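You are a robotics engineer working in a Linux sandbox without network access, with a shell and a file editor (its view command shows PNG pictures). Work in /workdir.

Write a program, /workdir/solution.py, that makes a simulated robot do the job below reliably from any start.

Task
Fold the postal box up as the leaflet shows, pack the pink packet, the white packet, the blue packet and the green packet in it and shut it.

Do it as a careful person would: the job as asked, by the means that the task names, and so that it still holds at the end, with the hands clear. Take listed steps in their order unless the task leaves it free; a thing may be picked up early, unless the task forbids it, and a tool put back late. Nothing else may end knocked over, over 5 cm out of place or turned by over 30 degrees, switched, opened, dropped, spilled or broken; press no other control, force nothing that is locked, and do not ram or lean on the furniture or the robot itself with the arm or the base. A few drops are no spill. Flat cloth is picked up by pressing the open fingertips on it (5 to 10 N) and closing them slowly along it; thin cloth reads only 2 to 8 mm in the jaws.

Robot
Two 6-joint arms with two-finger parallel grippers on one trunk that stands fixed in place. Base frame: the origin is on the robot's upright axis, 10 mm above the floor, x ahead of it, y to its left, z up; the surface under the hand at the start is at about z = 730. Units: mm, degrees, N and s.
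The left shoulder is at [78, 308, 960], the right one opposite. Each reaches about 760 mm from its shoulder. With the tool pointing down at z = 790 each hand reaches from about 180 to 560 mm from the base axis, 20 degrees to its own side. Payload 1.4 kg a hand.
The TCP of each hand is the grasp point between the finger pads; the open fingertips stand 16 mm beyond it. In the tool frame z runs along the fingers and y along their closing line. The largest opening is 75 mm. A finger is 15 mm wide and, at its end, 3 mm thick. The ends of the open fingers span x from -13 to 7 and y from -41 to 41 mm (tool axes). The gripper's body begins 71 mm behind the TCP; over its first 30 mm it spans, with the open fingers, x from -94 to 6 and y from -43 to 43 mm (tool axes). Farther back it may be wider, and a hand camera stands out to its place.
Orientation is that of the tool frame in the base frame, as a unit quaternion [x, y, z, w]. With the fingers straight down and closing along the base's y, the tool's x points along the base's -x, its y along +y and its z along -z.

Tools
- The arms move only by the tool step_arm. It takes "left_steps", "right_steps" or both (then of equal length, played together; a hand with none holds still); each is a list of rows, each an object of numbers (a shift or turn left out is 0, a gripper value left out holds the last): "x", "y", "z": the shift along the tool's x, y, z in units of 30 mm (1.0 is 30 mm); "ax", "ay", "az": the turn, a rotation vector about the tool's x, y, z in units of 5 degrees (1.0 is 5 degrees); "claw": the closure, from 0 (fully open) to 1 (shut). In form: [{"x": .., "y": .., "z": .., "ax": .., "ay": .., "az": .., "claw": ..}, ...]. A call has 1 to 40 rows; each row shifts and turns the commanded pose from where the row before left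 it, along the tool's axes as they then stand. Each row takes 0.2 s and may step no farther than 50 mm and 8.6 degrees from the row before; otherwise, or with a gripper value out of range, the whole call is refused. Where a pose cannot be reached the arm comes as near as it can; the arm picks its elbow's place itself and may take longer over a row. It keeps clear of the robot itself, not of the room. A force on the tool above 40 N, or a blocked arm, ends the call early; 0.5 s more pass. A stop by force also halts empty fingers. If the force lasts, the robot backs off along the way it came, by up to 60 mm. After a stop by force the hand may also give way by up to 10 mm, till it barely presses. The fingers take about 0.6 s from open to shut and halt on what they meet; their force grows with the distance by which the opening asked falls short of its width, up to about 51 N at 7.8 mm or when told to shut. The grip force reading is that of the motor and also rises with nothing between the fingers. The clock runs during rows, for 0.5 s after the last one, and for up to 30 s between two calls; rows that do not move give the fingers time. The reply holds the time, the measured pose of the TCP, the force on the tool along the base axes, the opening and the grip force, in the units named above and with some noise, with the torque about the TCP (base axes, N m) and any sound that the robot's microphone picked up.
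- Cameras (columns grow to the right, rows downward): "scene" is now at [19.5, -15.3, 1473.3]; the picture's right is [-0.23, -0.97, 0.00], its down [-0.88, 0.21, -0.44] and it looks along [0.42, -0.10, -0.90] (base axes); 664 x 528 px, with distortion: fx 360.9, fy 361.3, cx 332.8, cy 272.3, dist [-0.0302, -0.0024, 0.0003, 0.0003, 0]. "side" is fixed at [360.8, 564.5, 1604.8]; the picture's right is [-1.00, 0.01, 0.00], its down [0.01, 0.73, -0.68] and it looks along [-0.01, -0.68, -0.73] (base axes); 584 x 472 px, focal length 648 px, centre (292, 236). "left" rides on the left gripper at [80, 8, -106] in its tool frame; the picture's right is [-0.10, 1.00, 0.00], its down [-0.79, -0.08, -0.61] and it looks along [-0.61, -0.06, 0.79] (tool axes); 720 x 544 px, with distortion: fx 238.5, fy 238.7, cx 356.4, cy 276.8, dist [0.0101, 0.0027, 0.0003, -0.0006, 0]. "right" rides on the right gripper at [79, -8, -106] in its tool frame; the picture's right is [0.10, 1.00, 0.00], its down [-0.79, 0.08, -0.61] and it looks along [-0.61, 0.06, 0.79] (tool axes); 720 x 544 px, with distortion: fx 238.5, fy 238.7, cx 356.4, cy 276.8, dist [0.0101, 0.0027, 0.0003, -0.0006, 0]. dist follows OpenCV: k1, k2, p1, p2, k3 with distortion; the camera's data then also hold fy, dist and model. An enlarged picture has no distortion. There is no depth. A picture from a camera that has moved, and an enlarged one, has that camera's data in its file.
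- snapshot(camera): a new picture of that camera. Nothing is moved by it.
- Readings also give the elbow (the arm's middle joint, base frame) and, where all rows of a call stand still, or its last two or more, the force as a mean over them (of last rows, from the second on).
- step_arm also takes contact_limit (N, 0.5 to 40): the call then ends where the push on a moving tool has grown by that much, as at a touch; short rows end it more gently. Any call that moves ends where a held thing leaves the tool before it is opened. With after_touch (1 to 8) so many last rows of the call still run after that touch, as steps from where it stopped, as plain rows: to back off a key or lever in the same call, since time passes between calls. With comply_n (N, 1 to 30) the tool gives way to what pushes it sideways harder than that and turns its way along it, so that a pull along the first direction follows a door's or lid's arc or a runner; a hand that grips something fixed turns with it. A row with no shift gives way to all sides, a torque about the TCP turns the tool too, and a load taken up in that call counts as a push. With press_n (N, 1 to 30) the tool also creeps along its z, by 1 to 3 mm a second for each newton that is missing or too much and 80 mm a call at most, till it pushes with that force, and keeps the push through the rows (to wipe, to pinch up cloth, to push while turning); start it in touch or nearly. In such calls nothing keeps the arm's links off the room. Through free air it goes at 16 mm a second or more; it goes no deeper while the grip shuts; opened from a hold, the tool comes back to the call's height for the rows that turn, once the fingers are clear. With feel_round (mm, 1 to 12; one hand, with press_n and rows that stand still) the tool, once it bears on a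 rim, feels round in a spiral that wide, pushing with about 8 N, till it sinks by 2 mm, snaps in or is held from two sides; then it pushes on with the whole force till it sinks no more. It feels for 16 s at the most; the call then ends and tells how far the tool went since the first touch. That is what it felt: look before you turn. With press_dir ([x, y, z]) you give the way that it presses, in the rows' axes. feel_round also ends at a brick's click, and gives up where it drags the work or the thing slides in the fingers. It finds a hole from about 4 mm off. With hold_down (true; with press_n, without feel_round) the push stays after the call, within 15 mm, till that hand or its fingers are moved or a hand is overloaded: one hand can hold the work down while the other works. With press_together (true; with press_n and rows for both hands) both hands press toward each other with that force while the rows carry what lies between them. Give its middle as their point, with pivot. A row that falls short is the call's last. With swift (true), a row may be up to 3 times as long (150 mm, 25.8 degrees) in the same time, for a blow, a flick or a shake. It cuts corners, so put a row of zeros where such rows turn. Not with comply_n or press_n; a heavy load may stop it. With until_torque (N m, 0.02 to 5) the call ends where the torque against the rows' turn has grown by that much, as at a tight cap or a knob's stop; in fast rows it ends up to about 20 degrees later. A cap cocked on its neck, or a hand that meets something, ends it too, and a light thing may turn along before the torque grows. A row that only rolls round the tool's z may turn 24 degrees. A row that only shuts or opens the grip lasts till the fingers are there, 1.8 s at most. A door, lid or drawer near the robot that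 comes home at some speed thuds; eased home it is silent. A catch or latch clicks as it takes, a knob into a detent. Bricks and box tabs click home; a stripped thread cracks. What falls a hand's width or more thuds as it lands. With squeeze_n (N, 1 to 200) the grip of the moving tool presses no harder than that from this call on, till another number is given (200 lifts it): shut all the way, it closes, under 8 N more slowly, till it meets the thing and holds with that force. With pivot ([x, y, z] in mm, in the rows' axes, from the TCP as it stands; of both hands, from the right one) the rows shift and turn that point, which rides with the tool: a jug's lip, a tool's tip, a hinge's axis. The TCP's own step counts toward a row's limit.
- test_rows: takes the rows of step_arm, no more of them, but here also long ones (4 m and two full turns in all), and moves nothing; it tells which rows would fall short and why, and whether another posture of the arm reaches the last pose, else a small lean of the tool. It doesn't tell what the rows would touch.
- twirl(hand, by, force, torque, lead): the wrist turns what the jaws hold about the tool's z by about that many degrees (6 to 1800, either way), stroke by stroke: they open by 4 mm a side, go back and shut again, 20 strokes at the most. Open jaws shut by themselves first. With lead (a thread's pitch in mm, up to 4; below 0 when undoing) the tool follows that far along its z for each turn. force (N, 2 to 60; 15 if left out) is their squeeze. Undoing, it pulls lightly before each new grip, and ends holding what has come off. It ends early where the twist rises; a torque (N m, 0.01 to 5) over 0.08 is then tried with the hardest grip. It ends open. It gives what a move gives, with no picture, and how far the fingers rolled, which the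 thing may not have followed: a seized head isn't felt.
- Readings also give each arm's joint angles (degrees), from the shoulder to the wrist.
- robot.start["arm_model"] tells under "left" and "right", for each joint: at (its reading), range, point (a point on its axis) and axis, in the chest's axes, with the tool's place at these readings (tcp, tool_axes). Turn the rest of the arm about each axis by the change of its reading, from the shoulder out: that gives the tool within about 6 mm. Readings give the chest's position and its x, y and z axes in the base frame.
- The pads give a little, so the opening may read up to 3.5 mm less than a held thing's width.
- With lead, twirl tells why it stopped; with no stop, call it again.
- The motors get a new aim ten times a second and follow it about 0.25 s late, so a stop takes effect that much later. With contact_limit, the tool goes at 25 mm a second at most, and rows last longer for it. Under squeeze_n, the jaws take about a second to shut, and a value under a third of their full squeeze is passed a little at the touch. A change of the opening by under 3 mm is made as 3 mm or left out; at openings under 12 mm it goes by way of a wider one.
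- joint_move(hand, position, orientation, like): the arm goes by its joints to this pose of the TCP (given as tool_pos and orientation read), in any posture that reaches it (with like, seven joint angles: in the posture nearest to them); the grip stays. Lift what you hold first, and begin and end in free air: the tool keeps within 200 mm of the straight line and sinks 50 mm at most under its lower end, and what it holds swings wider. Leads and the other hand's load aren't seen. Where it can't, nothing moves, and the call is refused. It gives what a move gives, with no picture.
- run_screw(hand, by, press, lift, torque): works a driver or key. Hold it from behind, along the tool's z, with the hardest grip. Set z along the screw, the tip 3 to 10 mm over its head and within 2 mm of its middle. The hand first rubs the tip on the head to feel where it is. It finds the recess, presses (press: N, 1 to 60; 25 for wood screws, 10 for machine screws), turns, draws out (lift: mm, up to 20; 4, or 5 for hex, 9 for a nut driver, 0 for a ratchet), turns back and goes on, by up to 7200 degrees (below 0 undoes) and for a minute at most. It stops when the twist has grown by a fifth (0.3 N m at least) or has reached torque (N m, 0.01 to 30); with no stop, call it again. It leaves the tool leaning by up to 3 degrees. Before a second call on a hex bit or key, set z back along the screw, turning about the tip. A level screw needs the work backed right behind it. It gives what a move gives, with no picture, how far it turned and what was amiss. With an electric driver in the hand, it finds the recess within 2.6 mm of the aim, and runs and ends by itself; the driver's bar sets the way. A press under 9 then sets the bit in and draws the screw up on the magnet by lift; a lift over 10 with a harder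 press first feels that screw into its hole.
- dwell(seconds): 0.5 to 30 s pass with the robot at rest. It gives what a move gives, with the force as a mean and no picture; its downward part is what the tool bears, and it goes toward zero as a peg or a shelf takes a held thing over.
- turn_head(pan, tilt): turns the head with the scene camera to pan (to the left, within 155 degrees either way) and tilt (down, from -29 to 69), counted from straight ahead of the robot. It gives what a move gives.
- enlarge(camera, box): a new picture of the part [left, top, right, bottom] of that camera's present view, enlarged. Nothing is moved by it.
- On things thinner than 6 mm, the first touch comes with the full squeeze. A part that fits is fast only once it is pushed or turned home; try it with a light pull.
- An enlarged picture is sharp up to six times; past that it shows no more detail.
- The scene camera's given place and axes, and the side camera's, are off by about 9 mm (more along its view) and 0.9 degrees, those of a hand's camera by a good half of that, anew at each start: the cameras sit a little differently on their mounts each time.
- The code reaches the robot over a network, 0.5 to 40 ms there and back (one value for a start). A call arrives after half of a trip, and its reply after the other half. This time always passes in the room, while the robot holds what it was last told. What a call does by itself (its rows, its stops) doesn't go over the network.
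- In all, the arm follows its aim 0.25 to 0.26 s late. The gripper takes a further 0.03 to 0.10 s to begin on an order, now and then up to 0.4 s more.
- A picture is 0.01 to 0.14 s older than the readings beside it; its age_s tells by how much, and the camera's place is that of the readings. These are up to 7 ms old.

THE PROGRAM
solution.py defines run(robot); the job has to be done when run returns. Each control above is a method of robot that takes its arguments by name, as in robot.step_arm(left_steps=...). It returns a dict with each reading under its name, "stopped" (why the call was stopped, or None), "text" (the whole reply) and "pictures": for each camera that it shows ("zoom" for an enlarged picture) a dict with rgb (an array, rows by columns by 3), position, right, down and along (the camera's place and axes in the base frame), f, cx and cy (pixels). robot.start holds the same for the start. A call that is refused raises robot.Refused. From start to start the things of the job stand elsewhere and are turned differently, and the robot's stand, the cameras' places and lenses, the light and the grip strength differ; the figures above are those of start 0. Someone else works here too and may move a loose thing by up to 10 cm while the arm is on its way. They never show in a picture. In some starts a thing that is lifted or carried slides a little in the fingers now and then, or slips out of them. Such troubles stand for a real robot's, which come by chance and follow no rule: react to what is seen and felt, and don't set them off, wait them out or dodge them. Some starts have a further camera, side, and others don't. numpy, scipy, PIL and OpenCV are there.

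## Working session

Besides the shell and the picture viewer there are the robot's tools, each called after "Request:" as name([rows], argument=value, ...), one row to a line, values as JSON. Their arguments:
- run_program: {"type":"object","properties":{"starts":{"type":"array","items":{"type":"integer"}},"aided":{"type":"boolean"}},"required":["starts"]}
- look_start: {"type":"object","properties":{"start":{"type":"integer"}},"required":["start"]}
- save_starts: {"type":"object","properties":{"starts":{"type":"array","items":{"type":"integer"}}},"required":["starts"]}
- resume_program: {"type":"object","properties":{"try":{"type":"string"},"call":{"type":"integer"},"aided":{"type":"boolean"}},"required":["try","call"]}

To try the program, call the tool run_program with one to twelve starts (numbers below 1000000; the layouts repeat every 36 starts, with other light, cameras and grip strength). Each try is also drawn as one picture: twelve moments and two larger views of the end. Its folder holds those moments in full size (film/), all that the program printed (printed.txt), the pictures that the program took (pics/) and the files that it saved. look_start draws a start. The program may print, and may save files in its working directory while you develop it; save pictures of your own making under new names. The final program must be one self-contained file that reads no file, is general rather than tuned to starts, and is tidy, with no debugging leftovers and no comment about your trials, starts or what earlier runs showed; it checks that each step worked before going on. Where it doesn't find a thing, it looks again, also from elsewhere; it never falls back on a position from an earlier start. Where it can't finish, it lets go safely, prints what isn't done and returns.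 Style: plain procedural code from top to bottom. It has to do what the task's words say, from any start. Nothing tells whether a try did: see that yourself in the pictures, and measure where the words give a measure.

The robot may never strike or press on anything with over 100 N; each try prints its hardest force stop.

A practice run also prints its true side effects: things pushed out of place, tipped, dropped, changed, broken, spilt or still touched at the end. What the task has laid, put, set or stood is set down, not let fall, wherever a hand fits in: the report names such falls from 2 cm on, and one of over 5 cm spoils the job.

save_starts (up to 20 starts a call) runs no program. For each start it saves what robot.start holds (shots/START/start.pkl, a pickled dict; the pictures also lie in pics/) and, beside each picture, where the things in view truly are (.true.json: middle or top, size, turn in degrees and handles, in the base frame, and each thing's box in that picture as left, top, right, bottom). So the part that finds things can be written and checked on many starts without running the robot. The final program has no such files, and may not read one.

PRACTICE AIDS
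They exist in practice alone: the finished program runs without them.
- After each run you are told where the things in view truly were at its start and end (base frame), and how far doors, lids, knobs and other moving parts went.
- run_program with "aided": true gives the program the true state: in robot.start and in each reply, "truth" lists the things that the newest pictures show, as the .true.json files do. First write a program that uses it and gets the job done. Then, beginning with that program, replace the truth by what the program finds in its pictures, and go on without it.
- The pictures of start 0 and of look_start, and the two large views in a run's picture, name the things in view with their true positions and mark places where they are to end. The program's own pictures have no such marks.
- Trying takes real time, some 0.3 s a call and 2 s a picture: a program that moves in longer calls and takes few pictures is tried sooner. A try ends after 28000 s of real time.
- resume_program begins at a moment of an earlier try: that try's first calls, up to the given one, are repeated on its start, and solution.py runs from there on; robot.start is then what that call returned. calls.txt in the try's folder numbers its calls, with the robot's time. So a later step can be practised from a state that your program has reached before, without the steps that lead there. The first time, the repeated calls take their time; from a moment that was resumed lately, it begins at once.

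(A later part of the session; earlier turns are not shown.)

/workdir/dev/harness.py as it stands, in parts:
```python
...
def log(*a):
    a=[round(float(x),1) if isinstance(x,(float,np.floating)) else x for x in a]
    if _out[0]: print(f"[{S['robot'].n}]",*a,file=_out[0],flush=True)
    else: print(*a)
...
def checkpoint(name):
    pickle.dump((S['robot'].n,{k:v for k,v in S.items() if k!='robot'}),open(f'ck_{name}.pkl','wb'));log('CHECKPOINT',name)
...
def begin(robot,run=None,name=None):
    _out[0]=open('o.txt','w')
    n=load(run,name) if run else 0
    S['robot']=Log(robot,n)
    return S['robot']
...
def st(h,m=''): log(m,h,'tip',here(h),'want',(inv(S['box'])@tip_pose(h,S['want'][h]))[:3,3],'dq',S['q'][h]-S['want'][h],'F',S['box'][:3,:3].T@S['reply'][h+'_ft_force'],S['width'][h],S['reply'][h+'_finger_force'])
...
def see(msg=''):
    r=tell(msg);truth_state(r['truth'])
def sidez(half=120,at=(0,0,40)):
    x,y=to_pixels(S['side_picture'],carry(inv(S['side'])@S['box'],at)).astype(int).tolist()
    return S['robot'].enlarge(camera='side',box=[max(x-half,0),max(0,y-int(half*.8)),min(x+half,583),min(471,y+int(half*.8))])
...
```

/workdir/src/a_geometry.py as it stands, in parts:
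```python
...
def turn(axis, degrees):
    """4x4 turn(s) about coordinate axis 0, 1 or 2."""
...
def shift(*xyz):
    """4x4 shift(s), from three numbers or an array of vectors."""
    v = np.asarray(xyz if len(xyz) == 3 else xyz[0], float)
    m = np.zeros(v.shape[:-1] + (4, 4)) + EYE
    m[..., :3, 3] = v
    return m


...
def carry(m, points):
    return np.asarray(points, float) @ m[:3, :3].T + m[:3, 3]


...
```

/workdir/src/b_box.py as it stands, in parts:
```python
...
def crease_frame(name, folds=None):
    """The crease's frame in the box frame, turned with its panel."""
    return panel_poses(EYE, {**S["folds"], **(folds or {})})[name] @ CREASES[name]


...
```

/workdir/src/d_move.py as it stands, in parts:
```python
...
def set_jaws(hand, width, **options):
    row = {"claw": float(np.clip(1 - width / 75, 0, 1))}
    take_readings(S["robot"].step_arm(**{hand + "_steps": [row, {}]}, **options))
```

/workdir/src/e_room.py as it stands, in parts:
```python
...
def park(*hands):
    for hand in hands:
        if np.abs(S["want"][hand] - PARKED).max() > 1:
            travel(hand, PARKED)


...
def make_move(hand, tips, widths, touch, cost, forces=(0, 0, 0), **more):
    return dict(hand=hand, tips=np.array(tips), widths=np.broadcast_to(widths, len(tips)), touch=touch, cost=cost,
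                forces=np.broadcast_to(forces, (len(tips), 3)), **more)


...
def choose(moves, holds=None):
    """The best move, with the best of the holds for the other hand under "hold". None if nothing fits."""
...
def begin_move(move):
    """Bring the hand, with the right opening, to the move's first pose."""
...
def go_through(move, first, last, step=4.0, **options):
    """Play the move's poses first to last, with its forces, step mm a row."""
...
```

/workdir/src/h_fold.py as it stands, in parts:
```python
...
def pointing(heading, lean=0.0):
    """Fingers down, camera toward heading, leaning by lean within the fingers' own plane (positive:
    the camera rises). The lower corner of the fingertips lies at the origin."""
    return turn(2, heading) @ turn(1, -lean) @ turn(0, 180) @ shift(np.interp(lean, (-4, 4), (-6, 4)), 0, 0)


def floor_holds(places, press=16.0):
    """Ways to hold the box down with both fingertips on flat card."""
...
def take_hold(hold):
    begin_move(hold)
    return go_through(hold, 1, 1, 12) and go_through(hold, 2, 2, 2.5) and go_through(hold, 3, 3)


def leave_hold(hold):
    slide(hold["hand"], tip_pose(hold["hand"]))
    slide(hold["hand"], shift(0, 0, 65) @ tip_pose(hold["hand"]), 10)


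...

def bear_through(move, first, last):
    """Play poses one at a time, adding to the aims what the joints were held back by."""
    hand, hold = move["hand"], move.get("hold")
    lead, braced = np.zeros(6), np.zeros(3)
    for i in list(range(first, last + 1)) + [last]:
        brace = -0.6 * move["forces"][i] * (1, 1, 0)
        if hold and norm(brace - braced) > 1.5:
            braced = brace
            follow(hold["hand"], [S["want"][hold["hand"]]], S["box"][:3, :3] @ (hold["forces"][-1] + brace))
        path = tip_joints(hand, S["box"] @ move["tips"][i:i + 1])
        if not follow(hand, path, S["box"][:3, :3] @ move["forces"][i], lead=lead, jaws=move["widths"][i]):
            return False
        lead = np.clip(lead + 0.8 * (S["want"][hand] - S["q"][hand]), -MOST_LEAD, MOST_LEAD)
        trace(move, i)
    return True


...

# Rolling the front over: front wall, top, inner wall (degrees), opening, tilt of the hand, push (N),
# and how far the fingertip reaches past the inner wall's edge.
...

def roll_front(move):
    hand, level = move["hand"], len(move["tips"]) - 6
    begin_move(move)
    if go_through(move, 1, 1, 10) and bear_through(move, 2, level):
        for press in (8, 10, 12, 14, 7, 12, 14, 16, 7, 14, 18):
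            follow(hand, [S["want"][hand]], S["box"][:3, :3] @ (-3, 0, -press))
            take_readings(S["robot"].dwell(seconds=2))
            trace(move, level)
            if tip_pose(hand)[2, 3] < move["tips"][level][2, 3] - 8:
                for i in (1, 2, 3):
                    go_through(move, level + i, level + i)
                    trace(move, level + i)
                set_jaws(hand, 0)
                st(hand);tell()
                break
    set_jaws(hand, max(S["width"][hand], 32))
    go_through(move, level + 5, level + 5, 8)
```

View /workdir/dev/a.png

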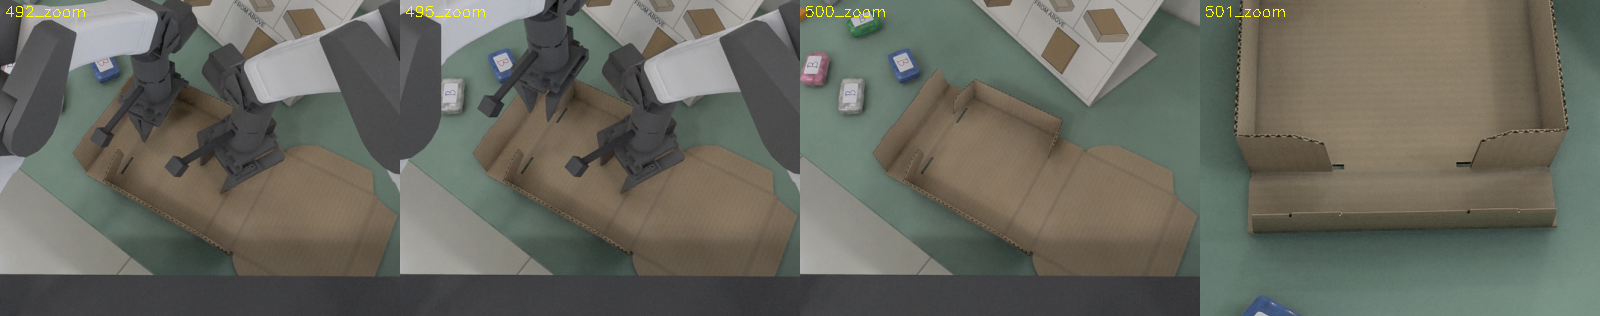

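```bash
cd /workdir; python3 - <<'E'
p='src/h_fold.py';s=open(p).read()
a=s.index('# Rolling the front over');b=s.index('def roll_front')
s=s[:a]+'''FRONT = ("table", "front", "top", "inner", "left front ear", "right front ear")


def front_moves(rows):
    """Moves across the front wall. A row: x, z and tilt of the hand, opening, push along x and z, three folds."""
    x, z, tilt, width, fx, fz, front, top, inner = np.array(rows, float).T
    spans = shift(np.c_[x, 0 * x, z]) @ turn(1, tilt)
    return [make_move(hand, shift(0, along, 0) @ spans @ pointing(heading, lean), width, FRONT,
                      abs(lean) / 3 + abs(along) / 5, np.c_[fx, 0 * x, fz],
                      folds={"front": front, "top": top, "inner": inner})
            for hand, along, heading, lean in product(SIDE, (0, -22, 22), (90, -90), (-25, -12, 0, 12, 25))]


def on_inner_wall(front, top, inner, out):
    return carry(crease_frame("inner", {"front": front, "top": top, "inner": inner}), (0, out, -CARD / 2))[[0, 2]]


def raise_moves():
    """Stand the inner wall up with the outer finger, grip it and draw the front wall up by it."""
    rows = []
    now = [S["folds"][name] for name in ("front", "top", "inner")]
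    steps = [(*now, 0)] + [step for step in ((3, 17, 8, 5), (5, 26, 13, 5.5), (5, 38, 16, 5), (4, 52, 16, 4), (2, 68, 14, 3.5))
                           if sum(step[:3]) > min(sum(now) + 6, 80)]
    for *folds, push in steps:
        x, z = on_inner_wall(*folds, 46.2)
        rows.append((x - 12, max(z - 9, 1), 0, 24, -push, 0, *folds))
    rows = [np.add(rows[0], np.r_[step, np.zeros(7)]) for step in ((10, 50), (8, 3))] + rows
    rows += [(137, 22, 0, 24, -2, 0, 0, 68, 14), (141, 22, 0, 3, 0, 0, 0, 76, 14)]
    for front in np.linspace(12, 84, 7):
        top, tilt = 76 - 0.7 * front, -0.15 * front
        a = np.radians(front)
        rows.append((*on_inner_wall(front, top, 90 - tilt - front - top, 14) - (1.5, 0), tilt, 3,
                     -5.5 * np.sin(a), 5.5 * np.cos(a), front, top, 90 - tilt - front - top))
    return front_moves(rows + [(120, 60, 0, 3, 0, 0, 55, 30, 5), (120, 60, 0, 45, 0, 0, 50, 40, 4), (120, 115, 0, 45, 0, 0, 50, 40, 4)])


def raise_front(move):
    hand, grip = move["hand"], len(move["tips"]) - 11
    begin_move(move)
    if go_through(move, 1, 1, 10) and bear_through(move, 2, grip - 2) and go_through(move, grip - 1, grip):
        set_jaws(hand, 0)
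        st(hand)
        bear_through(move, grip + 1, grip + 7, jaws=0)
        go_through(move, grip + 8, grip + 8, jaws=0)
    set_jaws(hand, 45)
    go_through(move, grip + 10, grip + 10, 8)


def roll_moves():
    """One finger rolls the inner wall over and down while the other comes down outside the front wall."""
    now = np.array([S["folds"][name] for name in ("front", "top", "inner")])
    steps = [(*now + k / 4 * (np.maximum(now, (74, 68, 10)) - now), 22, 10 + 12 * k, 25, 1.3 * k) for k in range(5)]
    steps += [(82, 72, 11, 23, 58, 25, 6), (88, 74, 12, 29, 52, 25, 6), (90, 84, 8, 36, 46, 22, 6),
              (90, 90, 28, 41, 45, 12, 5), (90, 90, 50, 35, 29, 5, 3), (90, 90, 90, 30, 8, 0, 0)]
    rows = []
    for front, top, inner, out, width, tilt, push in steps:
        a, b = np.radians([front, tilt])
        x, z = on_inner_wall(front, top, inner, out) + (width / 2 + 1) * np.array([np.cos(b), -np.sin(b)])
        rows.append((x, z, tilt, width, -push * max(np.cos(a), 0.3), -push * np.sin(a), front, top, inner))
    rows = [np.add(rows[0], np.r_[step, np.zeros(7)]) for step in ((30, 45), (12, 3))] + rows
    return front_moves(rows + [(88, 20, 0, 32, 0, 0, 90, 90, 90), (88, 110, 0, 32, 0, 0, 90, 90, 90)])


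'''+s[b:]
s=s.replace('def bear_through(move, first, last):','def bear_through(move, first, last, jaws=None):').replace('jaws=move["widths"][i]):','jaws=move["widths"][i] if jaws is None else jaws):')
open(p,'w').write(s)
E
cat > solution.py <<'E'
exec(open('/workdir/dev/harness.py').read())
def run(robot):
    robot=begin(robot,26,'lift');see()
    S['trace']=1;S['watch']=('left side','right side','left front ear','right front ear')
    holds=floor_holds([(x,y) for x in (-55,-30,0) for y in (-40,0,40)],20)
    move=choose(raise_moves(),holds)
    log(move['hand'],move['score'],move['path'][2])
    take_hold(move['hold']);raise_front(move);see();leave_hold(move['hold']);see();park(*SIDE)
    checkpoint('raised')
    move=choose(roll_moves(),holds)
    log(move['hand'],move['score'],move['path'][2])
    take_hold(move['hold']);roll_front(move);see();leave_hold(move['hold'])
    park('left','right');see();sidez(80,(100,0,30))
    checkpoint('front')
E
```

```text
(no output)
```

Request:
resume_program(try="026_start25", call=399, aided=true)

```text
start 25: the program ran to its end; ended at 768 s after 68 calls; force stops 0; side effects: none; picture: runs/031_start25/film.png
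truly, at the start (base frame, mm): postal box middle [399.0, -1.0, 736.0], turned 151.0 degrees; packet middle [579.0, 335.0, 748.0], turned -2.0 degrees; postal box inside top [398.0, -2.0, 738.0], turned 151.0 degrees; packet middle [517.0, 255.0, 744.0], turned 3.0 degrees; packet middle [587.0, 162.0, 745.0], turned -153.0 degrees; packet middle [694.0, 255.0, 749.0], turned -61.0 degrees; postal box back wall middle [344.0, -103.0, 736.0], turned to -0.0 degrees (shut 90.0, open 0.0); postal box right back ear middle [229.0, -40.0, 736.0], turned to 0.0 degrees (shut 90.0, open 0.0); postal box lid middle [291.0, -200.0, 736.0], turned to 0.0 degrees (shut 90.0, open 0.0); postal box right side middle [284.0, 61.0, 736.0], turned to 0.0 degrees (shut 90.0, open 0.0); postal box right lid wing middle [183.0, -145.0, 736.0], turned to 0.0 degrees (shut 90.0, open 0.0); postal box left back ear middle [459.0, -164.0, 736.0], turned to 0.0 degrees (shut 90.0, open 0.0); postal box left side middle [514.0, -63.0, 736.0], turned to 0.0 degrees (shut 90.0, open 0.0); postal box right front ear middle [340.0, 165.0, 736.0], turned to -0.0 degrees (shut 90.0, open 0.0); postal box left lid wing middle [395.0, -260.0, 736.0], turned to 0.0 degrees (shut 90.0, open 0.0); postal box front wall middle [454.0, 101.0, 736.0], turned to -0.0 degrees (shut 90.0, open 0.0)
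truly, at the end (base frame, mm): postal box middle [387.0, 2.0, 736.0], turned 151.0 degrees; packet middle [579.0, 335.0, 748.0], turned -2.0 degrees; postal box inside top [386.0, 1.0, 738.0], turned 151.0 degrees; packet middle [517.0, 255.0, 744.0], turned 3.0 degrees; packet middle [587.0, 162.0, 745.0], turned -153.0 degrees; packet middle [694.0, 255.0, 749.0], turned -61.0 degrees; plywood divider middle [93.0, -647.0, 793.0], turned -127.0 degrees; plywood divider middle [71.0, -677.0, 793.0], turned -127.0 degrees; plywood divider middle [48.0, -708.0, 793.0], turned -127.0 degrees; postal box lid flap middle [223.0, -287.0, 736.0], turned to 0.0 degrees (shut 90.0, open 0.0); divider holder middle [48.0, -708.0, 747.0], turned -127.0 degrees; plywood divider middle [25.0, -738.0, 793.0], turned -127.0 degrees; postal box left lid wing middle [379.0, -257.0, 736.0], turned to 0.1 degrees (shut 90.0, open 0.0); plywood divider middle [3.0, -769.0, 793.0], turned -127.0 degrees; postal box lid middle [275.0, -195.0, 736.0], turned to 0.0 degrees (shut 90.0, open 0.0)
truly, parts that move: postal box back wall turns from 90 (shut) to 0 (open) degrees: -0 at the start, -0 to 0.1 on the way, -0 at the end; postal box right back ear turns from 90 (shut) to 0 (open) degrees: 0 at the start, -3.5 to 0 on the way, -3.4 at the end; postal box lid turns from 90 (shut) to 0 (open) degrees: 0 at the start, 0 to 0 on the way, 0 at the end; postal box right side turns from 90 (shut) to 0 (open) degrees: 0 at the start, 0 to 79.2 on the way, 76.6 at the end; postal box right lid wing turns from 90 (shut) to 0 (open) degrees: 0 at the start, 0 to 0 on the way, 0 at the end; postal box left back ear turns from 90 (shut) to 0 (open) degrees: 0 at the start, 0 to 84.1 on the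 way, 84 at the end; postal box left side turns from 90 (shut) to 0 (open) degrees: 0 at the start, 0 to 81.1 on the way, 78.9 at the end; postal box right front ear turns from 90 (shut) to 0 (open) degrees: -0 at the start, -0 to 90.6 on the way, 81.2 at the end
```

```bash
cd /workdir; dev/o; python3 dev/mont.py last zoom -4: 4 400
```

```text
/workdir/runs/031_start25
[400]  ([385.0, 0.0, 736.0], 61.0, 0) 
[400] left 23.2 [ 17.2  38.7 110.5   8.6  84.2 -11.3]
[408] 2 front -0/-0 top 9/2 inner 2/-2 LS 81 RS 79 LFE 82 RFE 81 | err 9 2 3 | F -1 -3 -7 | box 0 0 0 0
[410] 3 front 3/-0 top 17/10 inner 8/4 LS 81 RS 79 LFE 82 RFE 81 | err -9 0 -1 | F -5 -0 -1 | box 0 0 0 0
[411] 4 front 5/-0 top 26/10 inner 13/4 LS 81 RS 79 LFE 82 RFE 81 | err -30 4 -4 | F 0 0 3 | box 0 0 0 0
[412] 5 front 5/-0 top 38/10 inner 16/4 LS 81 RS 79 LFE 82 RFE 81 | err -2 -4 0 | F 0 1 3 | box 0 0 0 0
[413] 6 front 4/-0 top 52/10 inner 16/4 LS 81 RS 79 LFE 82 RFE 81 | err 3 1 -1 | F 0 0 1 | box 0 0 0 0
[414] 7 front 2/-0 top 68/10 inner 14/4 LS 81 RS 79 LFE 82 RFE 81 | err 3 -3 3 | F 0 0 3 | box 0 0 0 0
[415] 7 front 2/-0 top 68/10 inner 14/4 LS 81 RS 79 LFE 82 RFE 81 | err -1 3 -1 | F -0 -2 -4 | box 0 0 0 0
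[417]  left tip [138.4  17.1  24.5] want [141.   16.6  24.5] dq [ 0.   0.  -0.2  0.4 -0.7 -0.1] F [-0.5  2.1  0.3] 0.0 41.7
[418] 10 front 12/-0 top 68/10 inner 12/4 LS 81 RS 79 LFE 82 RFE 81 | err -5 -15 14 | F 0 1 4 | box 0 0 0 0
[419] 11 front 24/-0 top 59/10 inner 10/4 LS 81 RS 79 LFE 82 RFE 81 | err -8 -4 3 | F 0 1 3 | box 0 0 0 0
[421] 12 front 36/-0 top 51/10 inner 9/4 LS 81 RS 79 LFE 82 RFE 81 | err -6 -1 -1 | F -0 2 5 | box 0 0 0 0
[422] 13 front 48/-0 top 42/10 inner 7/4 LS 81 RS 79 LFE 82 RFE 81 | err -6 0 -2 | F 0 1 3 | box 0 0 0 0
[423] 14 front 60/-0 top 34/10 inner 5/4 LS 81 RS 79 LFE 82 RFE 81 | err -7 2 -3 | F -0 1 4 | box 0 0 0 0
[424] 15 front 72/-0 top 26/10 inner 3/4 LS 81 RS 79 LFE 82 RFE 81 | err -3 1 -2 | F -0 1 3 | box 0 0 0 0
[425] 16 front 84/-0 top 17/10 inner 1/4 LS 81 RS 79 LFE 82 RFE 81 | err -2 2 -3 | F 0 -0 -1 | box 0 0 0 0
[426] 16 front 84/-0 top 17/10 inner 1/4 LS 81 RS 79 LFE 82 RFE 81 | err 1 1 -2 | F 0 0 2 | box 0 0 0 0
[430]  ([385.0, 0.0, 736.0], 61.0, 0) top 10 inner 4 RS 79 RFE 81 RBE -4 LS 81 LFE 82 LBE 84
[433]  ([385.0, 0.0, 736.0], 61.0, 0) top 10 inner 4 RS 79 RFE 81 RBE -4 LS 81 LFE 82 LBE 84
[435] CHECKPOINT raised
[435] left 45.4 [ 10.1  58.3  73.3  46.5  61.6 -15.9]
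[443] 2 front 0/-0 top 10/5 inner 4/1 LS 81 RS 79 LFE 82 RFE 81 | err 14 0 2 | F -3 -1 -3 | box 1 -0 0 0
[444] 3 front 18/4 top 25/16 inner 5/8 LS 81 RS 79 LFE 82 RFE 81 | err 6 -1 -2 | F -5 -1 -1 | box 1 -0 0 0
[445] 4 front 37/13 top 39/24 inner 7/14 LS 81 RS 79 LFE 82 RFE 81 | err 0 -1 -2 | F -5 -0 -2 | box 1 -0 0 0
[446] 5 front 56/23 top 54/25 inner 8/14 LS 81 RS 79 LFE 82 RFE 81 | err -2 3 -10 | F -5 0 -0 | box 1 -0 0 0
[447] 6 front 74/29 top 68/23 inner 10/12 LS 81 RS 79 LFE 82 RFE 81 | err 6 4 -9 | F -5 -0 -1 | box 1 -0 0 0
[448] 7 front 82/40 top 72/16 inner 11/6 LS 81 RS 79 LFE 82 RFE 81 | err 5 4 -5 | F -5 -0 -1 | box 1 -0 0 0
[449] 8 front 88/66 top 74/11 inner 12/4 LS 80 RS 78 LFE 84 RFE 83 | err -1 4 -1 | F -5 -1 1 | box 1 -0 0 0
[450] 9 front 90/77 top 84/11 inner 8/4 LS 80 RS 78 LFE 86 RFE 86 | err 6 3 -0 | F -6 -1 -2 | box 1 -0 0 0
[451] 9 front 90/90 top 84/11 inner 8/4 LS 80 RS 77 LFE 90 RFE 91 | err -1 3 0 | F -7 -1 -1 | box 1 -0 0 0
[453] 9 front 90/70 top 84/12 inner 8/5 LS 80 RS 77 LFE 85 RFE 84 | err 7 6 -14 | F -3 -0 -3 | box 1 -0 0 0
[454] 10 front 90/69 top 90/20 inner 28/11 LS 80 RS 77 LFE 84 RFE 84 | err 10 6 -4 | F -4 -1 -9 | box 1 -0 0 0
[455] 11 front 90/81 top 90/16 inner 50/8 LS 79 RS 77 LFE 88 RFE 87 | err 6 6 -0 | F -2 -1 -6 | box 1 -0 0 0
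[456] STOPPED stopped in row 3 (left hand): the held thing left the tool; the commanded pose is now the measured one
[456] 12 front 90/79 top 90/11 inner 90/4 LS 79 RS 77 LFE 87 RFE 86 | err 10 5 4 | F 0 -0 -0 | box 1 0 0 0
[457]  left tip [95.7 -0.5 25.7] want [98.7 -0.4 25. ] dq [-0.  -0.1  0.   0.  -1.   0.1] F [ 0.6 -0.1  0.6] 2.3 35.6
[458]  ([387.0, 3.0, 736.0], 61.0, 0) front 90 top 4 RS 77 RFE 90 RBE -4 LS 79 LFE 90 LBE 84
[461]  ([387.0, 2.0, 736.0], 61.0, 0) front 45 top 11 inner 4 RS 77 RFE 81 RBE -3 LS 79 LFE 83 LBE 84
[466]  ([387.0, 2.0, 736.0], 61.0, 0) 
[467] CHECKPOINT front
/workdir/runs/031_start25 4
```

View /workdir/dev/a.png

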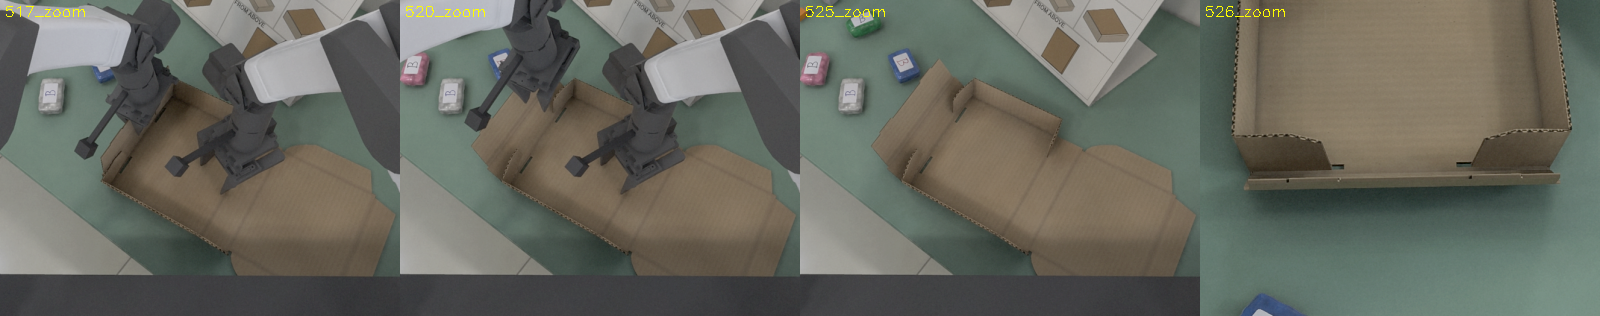

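```bash
cd /workdir; python3 - <<'E'
p='src/h_fold.py';s=open(p).read()
a=s.index('def raise_moves');b=s.index('def roll_moves')
s=s[:a]+'''def moved(row, x, z):
    return (row[0] + x, row[1] + z, row[2], row[3], 0, 0, *row[6:])


def stand_moves():
    """Push the inner wall up by its edge while the front wall stays down."""
    rows = []
    now = [S["folds"][name] for name in ("front", "top", "inner")]
    steps = (3, 17, 8, 5), (5, 26, 13, 5.5), (5, 38, 16, 5), (4, 52, 16, 4), (2, 68, 14, 3.5), (0, 84, 14, 3.5)
    for *folds, push in [(*now, 0)] + [step for step in steps if sum(step[:3]) > min(sum(now) + 6, 90)]:
        x, z = on_inner_wall(*folds, 46.2)
        rows.append((x + 2, max(z - 9, 1), 0, 0, -push, 0, *folds))
    return front_moves([moved(rows[0], 12, 50), moved(rows[0], 9, 3), *rows, moved(rows[-1], 22, 0), moved(rows[-1], 40, 45)])


def raise_moves():
    """Grip the standing inner wall and draw the front wall up by it."""
    now = [S["folds"][name] for name in ("front", "top", "inner")]
    edge, root = on_inner_wall(*now, 46.2), on_inner_wall(*now, -5)
    rows = [((edge[0] + root[0]) / 2, z, 0, 64, 0, 0, *now) for z in (edge[1] + 35, root[1] + 20)]
    for front in np.linspace(now[0], 84, 8):
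        top, a = 90 - 0.85 * front, np.radians(front)
        pull = 5 * (front > now[0])
        rows.append((*on_inner_wall(front, top, 0, 14) - (1.5, 0), -0.15 * front, 3,
                     -pull * np.sin(a), pull * np.cos(a), front, top, 0))
    return front_moves(rows + [(120, 60, 0, 3, 0, 0, 55, 30, 5), (120, 115, 0, 45, 0, 0, 50, 40, 4)])


def raise_front(move):
    hand = move["hand"]
    begin_move(move)
    if go_through(move, 1, 1, 6) and go_through(move, 2, 2, 2):
        set_jaws(hand, 0)
        st(hand)
        bear_through(move, 3, 9, jaws=0)
        go_through(move, 10, 10, jaws=0)
    set_jaws(hand, 45)
    go_through(move, 11, 11, 8)


'''+s[b:]
s=s.replace("    rows = [np.add(rows[0], np.r_[step, np.zeros(7)]) for step in ((30, 45), (12, 3))] + rows\n","    rows = [moved(rows[0], 30, 45), moved(rows[0], 12, 3)] + rows\n")
open(p,'w').write(s)
E
cat > solution.py <<'E'
exec(open('/workdir/dev/harness.py').read())
def run(robot):
    robot=begin(robot,26,'lift');see()
    S['trace']=1
    holds=floor_holds([(x,y) for x in (-55,-30,0) for y in (-40,0,40)],20)
    push(stand_moves(),holds);see()
    move=choose(raise_moves(),holds)
    take_hold(move['hold']);raise_front(move);leave_hold(move['hold']);see();park(*SIDE)
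    checkpoint('raised')
    if S['folds']['front']<30: return
    S['watch']=('left side','right side','left front ear','right front ear')
    move=choose(roll_moves(),holds)
    take_hold(move['hold']);roll_front(move);see();leave_hold(move['hold'])
    park('left','right');see();sidez(80,(100,0,30))
    checkpoint('front')
E
```

```text
(no output)
```

Request:
resume_program(try="026_start25", call=399, aided=true)

```text
start 25: the program ran to its end; ended at 815 s after 94 calls; force stops 0; side effects: none; picture: runs/032_start25/film.png
truly, at the start (base frame, mm): postal box middle [399.0, -1.0, 736.0], turned 151.0 degrees; packet middle [579.0, 335.0, 748.0], turned -2.0 degrees; postal box inside top [398.0, -2.0, 738.0], turned 151.0 degrees; packet middle [517.0, 255.0, 744.0], turned 3.0 degrees; packet middle [587.0, 162.0, 745.0], turned -153.0 degrees; packet middle [694.0, 255.0, 749.0], turned -61.0 degrees; postal box back wall middle [344.0, -103.0, 736.0], turned to -0.0 degrees (shut 90.0, open 0.0); postal box right back ear middle [229.0, -40.0, 736.0], turned to 0.0 degrees (shut 90.0, open 0.0); postal box lid middle [291.0, -200.0, 736.0], turned to 0.0 degrees (shut 90.0, open 0.0); postal box right side middle [284.0, 61.0, 736.0], turned to 0.0 degrees (shut 90.0, open 0.0); postal box right lid wing middle [183.0, -145.0, 736.0], turned to 0.0 degrees (shut 90.0, open 0.0); postal box left back ear middle [459.0, -164.0, 736.0], turned to 0.0 degrees (shut 90.0, open 0.0); postal box left side middle [514.0, -63.0, 736.0], turned to 0.0 degrees (shut 90.0, open 0.0); postal box right front ear middle [340.0, 165.0, 736.0], turned to -0.0 degrees (shut 90.0, open 0.0); postal box left lid wing middle [395.0,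 -260.0, 736.0], turned to 0.0 degrees (shut 90.0, open 0.0); postal box front wall middle [454.0, 101.0, 736.0], turned to -0.0 degrees (shut 90.0, open 0.0)
truly, at the end (base frame, mm): postal box middle [388.0, 5.0, 736.0], turned 151.0 degrees; packet middle [579.0, 335.0, 748.0], turned -2.0 degrees; postal box inside top [387.0, 3.0, 738.0], turned 151.0 degrees; packet middle [517.0, 255.0, 744.0], turned 3.0 degrees; packet middle [587.0, 162.0, 745.0], turned -153.0 degrees; packet middle [694.0, 255.0, 749.0], turned -61.0 degrees; plywood divider middle [93.0, -647.0, 793.0], turned -127.0 degrees; plywood divider middle [71.0, -677.0, 793.0], turned -127.0 degrees; plywood divider middle [48.0, -708.0, 793.0], turned -127.0 degrees; postal box lid flap middle [227.0, -286.0, 736.0], turned to 0.0 degrees (shut 90.0, open 0.0); plywood divider middle [25.0, -738.0, 793.0], turned -127.0 degrees; divider holder middle [48.0, -708.0, 747.0], turned -127.0 degrees; postal box left lid wing middle [383.0, -254.0, 736.0], turned to 0.1 degrees (shut 90.0, open 0.0); plywood divider middle [3.0, -769.0, 793.0], turned -127.0 degrees; postal box lid middle [278.0, -193.0, 736.0], turned to 0.0 degrees (shut 90.0, open 0.0)
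truly, parts that move: postal box back wall turns from 90 (shut) to 0 (open) degrees: -0 at the start, -0 to 0.1 on the way, -0 at the end; postal box right back ear turns from 90 (shut) to 0 (open) degrees: 0 at the start, -3.5 to 0 on the way, -3.4 at the end; postal box lid turns from 90 (shut) to 0 (open) degrees: 0 at the start, 0 to 0 on the way, 0 at the end; postal box right side turns from 90 (shut) to 0 (open) degrees: 0 at the start, 0 to 91.7 on the way, 79.3 at the end; postal box right lid wing turns from 90 (shut) to 0 (open) degrees: 0 at the start, 0 to 0 on the way, 0 at the end; postal box left back ear turns from 90 (shut) to 0 (open) degrees: 0 at the start, 0 to 84.1 on the way, 83.9 at the end; postal box left side turns from 90 (shut) to 0 (open) degrees: 0 at the start, 0 to 90.2 on the way, 81.1 at the end; postal box right front ear turns from 90 (shut) to 0 (open) degrees: -0 at the start, -0 to 118 on the way, 81.3 at the end
```

```bash
cd /workdir; dev/o; python3 dev/mont.py last zoom -4: 4 400
```

```text
/workdir/runs/032_start25
[400]  ([385.0, 0.0, 736.0], 61.0, 0) 
[400] push left 59.4 0.0 [ 17.8  63.1  61.4  58.   88.9 -11.9] [24.4 57.  62.7 62.7 88.7 -5.3] [ 0. -0. -1.] [0. 1. 0.]
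[407] 2 front -0/-0 top 9/9 inner 2/2  | err 1 2 -1 | F -1 0 -2 | box 0 0 0 0
[409] 3 front 3/4 top 17/15 inner 8/7  | err -0 2 -0 | F -6 -1 3 | box 0 0 0 0
[410] 4 front 5/9 top 26/21 inner 13/11  | err -0 3 2 | F -5 -0 1 | box 0 0 0 0
[411] 5 front 5/10 top 38/27 inner 16/15  | err 4 2 0 | F -6 -1 1 | box 0 0 0 0
[412] 6 front 4/9 top 52/37 inner 16/17  | err 6 1 -0 | F -6 -2 0 | box 0 0 0 0
[413] 7 front 2/4 top 68/68 inner 14/17  | err -5 2 2 | F -5 -2 -1 | box 0 0 0 0
[414] 8 front 0/6 top 84/83 inner 14/15  | err -5 1 2 | F -4 -2 -2 | box 0 0 0 0
[415] 8 front 0/6 top 84/84 inner 14/14  | err -4 -0 0 | F -3 -1 -5 | box 0 0 0 0
[416] pushed ([385.0, 0.0, 736.0], 61.0, 0) front 6 top 84 inner 14 RS 79 RFE 81 RBE -4 LS 81 LFE 82 LBE 84
[420]  ([386.0, 0.0, 736.0], 61.0, 0) top 42 inner 5 RS 79 RFE 81 RBE -4 LS 81 LFE 82 LBE 84
[429]  left tip [141.   15.5  28. ] want [139.6  16.6  25. ] dq [ 0.1 -0.3 -0.4  0.6  0.4 -0.8] F [0.7 0.3 0.8] 2.3 54.0
[430] 3 front 12/14 top 80/68 inner 0/10  | err 0 -2 4 | F -1 0 5 | box -0 1 0 0
[431] 4 front 24/24 top 69/61 inner 0/8  | err -0 -2 2 | F -2 0 6 | box 0 0 0 0
[433] 5 front 36/31 top 59/58 inner 0/7  | err 1 -1 -2 | F -3 1 5 | box -0 1 0 0
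[434] 6 front 48/48 top 49/46 inner 0/4  | err -2 -1 1 | F -4 0 4 | box -0 1 0 0
[435] 7 front 60/56 top 39/41 inner 0/2  | err -0 -0 -0 | F -5 0 3 | box -0 1 0 0
[436] 8 front 72/69 top 29/32 inner 0/0  | err -1 0 0 | F -5 -0 1 | box -0 1 0 0
[437] 9 front 84/81 top 19/23 inner 0/-2  | err -1 1 0 | F -4 -2 -4 | box -0 1 0 0
[438] 9 front 84/81 top 19/23 inner 0/-2  | err -1 1 0 | F -3 -3 -6 | box -0 1 0 0
[444]  ([385.0, 0.0, 736.0], 61.0, 0) front 40 top 39 inner 4 RS 78 RFE 81 RBE -4 LS 80 LFE 83 LBE 84
[446] CHECKPOINT raised
[454] 2 front 40/41 top 39/40 inner 4/4 LS 80 RS 78 LFE 83 RFE 81 | err 0 1 -2 | F -1 -1 -0 | box 0 0 0 0
[455] 3 front 48/51 top 46/44 inner 5/4 LS 80 RS 78 LFE 83 RFE 81 | err 1 1 -1 | F -1 -0 -1 | box 0 0 0 0
[456] 4 front 57/61 top 53/53 inner 7/6 LS 80 RS 78 LFE 83 RFE 81 | err -1 2 -1 | F -2 -1 -1 | box 0 0 0 0
[457] 5 front 66/68 top 61/62 inner 8/7 LS 79 RS 77 LFE 84 RFE 83 | err -1 2 -1 | F -2 -1 -3 | box 0 0 0 0
[458] 6 front 74/74 top 68/67 inner 10/9 LS 79 RS 77 LFE 87 RFE 90 | err 0 2 -0 | F -2 -1 -6 | box 0 0 0 0
[459] 7 front 82/85 top 72/67 inner 11/9 LS 80 RS 78 LFE 101 RFE 104 | err -1 2 1 | F -3 -1 -6 | box 0 0 0 0
[460] 8 front 88/93 top 74/67 inner 12/10 LS 83 RS 82 LFE 112 RFE 116 | err 4 2 0 | F -3 -2 -8 | box 0 0 0 0
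[461] 9 front 90/92 top 84/69 inner 8/10 LS 84 RS 83 LFE 113 RFE 116 | err 12 2 6 | F -6 -3 -12 | box 0 0 0 0
[462] 9 front 90/92 top 84/69 inner 8/11 LS 84 RS 83 LFE 113 RFE 117 | err 10 2 5 | F -9 -4 -15 | box 0 0 0 0
[464] 9 front 90/92 top 84/72 inner 8/11 LS 85 RS 84 LFE 113 RFE 117 | err 11 3 4 | F -7 -2 -14 | box 0 0 0 0
[466] 9 front 90/92 top 84/74 inner 8/12 LS 86 RS 85 LFE 114 RFE 117 | err 11 3 3 | F -7 -2 -16 | box 0 0 0 0
[468] 9 front 90/92 top 84/76 inner 8/12 LS 87 RS 87 LFE 114 RFE 118 | err 12 4 1 | F -7 -1 -18 | box 0 0 0 0
[470] 9 front 90/92 top 84/78 inner 8/12 LS 88 RS 88 LFE 114 RFE 118 | err 12 3 0 | F -7 -1 -19 | box 0 0 0 0
[472] 9 front 90/91 top 84/79 inner 8/12 LS 88 RS 88 LFE 110 RFE 114 | err 2 3 0 | F -5 -1 -10 | box 0 0 0 0
[474] 9 front 90/91 top 84/80 inner 8/14 LS 89 RS 89 LFE 110 RFE 115 | err 2 3 -2 | F -4 -1 -13 | box 0 0 0 0
[476] 9 front 90/91 top 84/81 inner 8/14 LS 90 RS 90 LFE 110 RFE 115 | err 3 3 -3 | F -4 -0 -12 | box 0 0 0 0
[478] 9 front 90/91 top 84/82 inner 8/14 LS 90 RS 91 LFE 110 RFE 115 | err 3 3 -4 | F -3 -0 -14 | box 0 0 0 0
[480] 9 front 90/91 top 84/82 inner 8/12 LS 90 RS 90 LFE 104 RFE 112 | err -0 2 -2 | F -3 -1 -5 | box 0 0 0 0
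[482] 9 front 90/91 top 84/86 inner 8/13 LS 90 RS 92 LFE 102 RFE 111 | err 1 3 -6 | F -2 0 -11 | box 0 0 0 0
[484] 9 front 90/91 top 84/86 inner 8/14 LS 90 RS 92 LFE 102 RFE 110 | err 2 3 -6 | F -2 1 -12 | box 0 0 0 0
[486] STOPPED stopped in row 6 (left hand): the held thing left the tool; the commanded pose is now the measured one
[487]  ([385.0, 0.0, 736.0], 61.0, 0) front 86 top 76 inner 36 RS 89 RFE 95 RBE -3 LS 87 LFE 90 LBE 84
[492]  ([388.0, 5.0, 736.0], 61.0, 0) 
[493] CHECKPOINT front
/workdir/runs/032_start25 4
```

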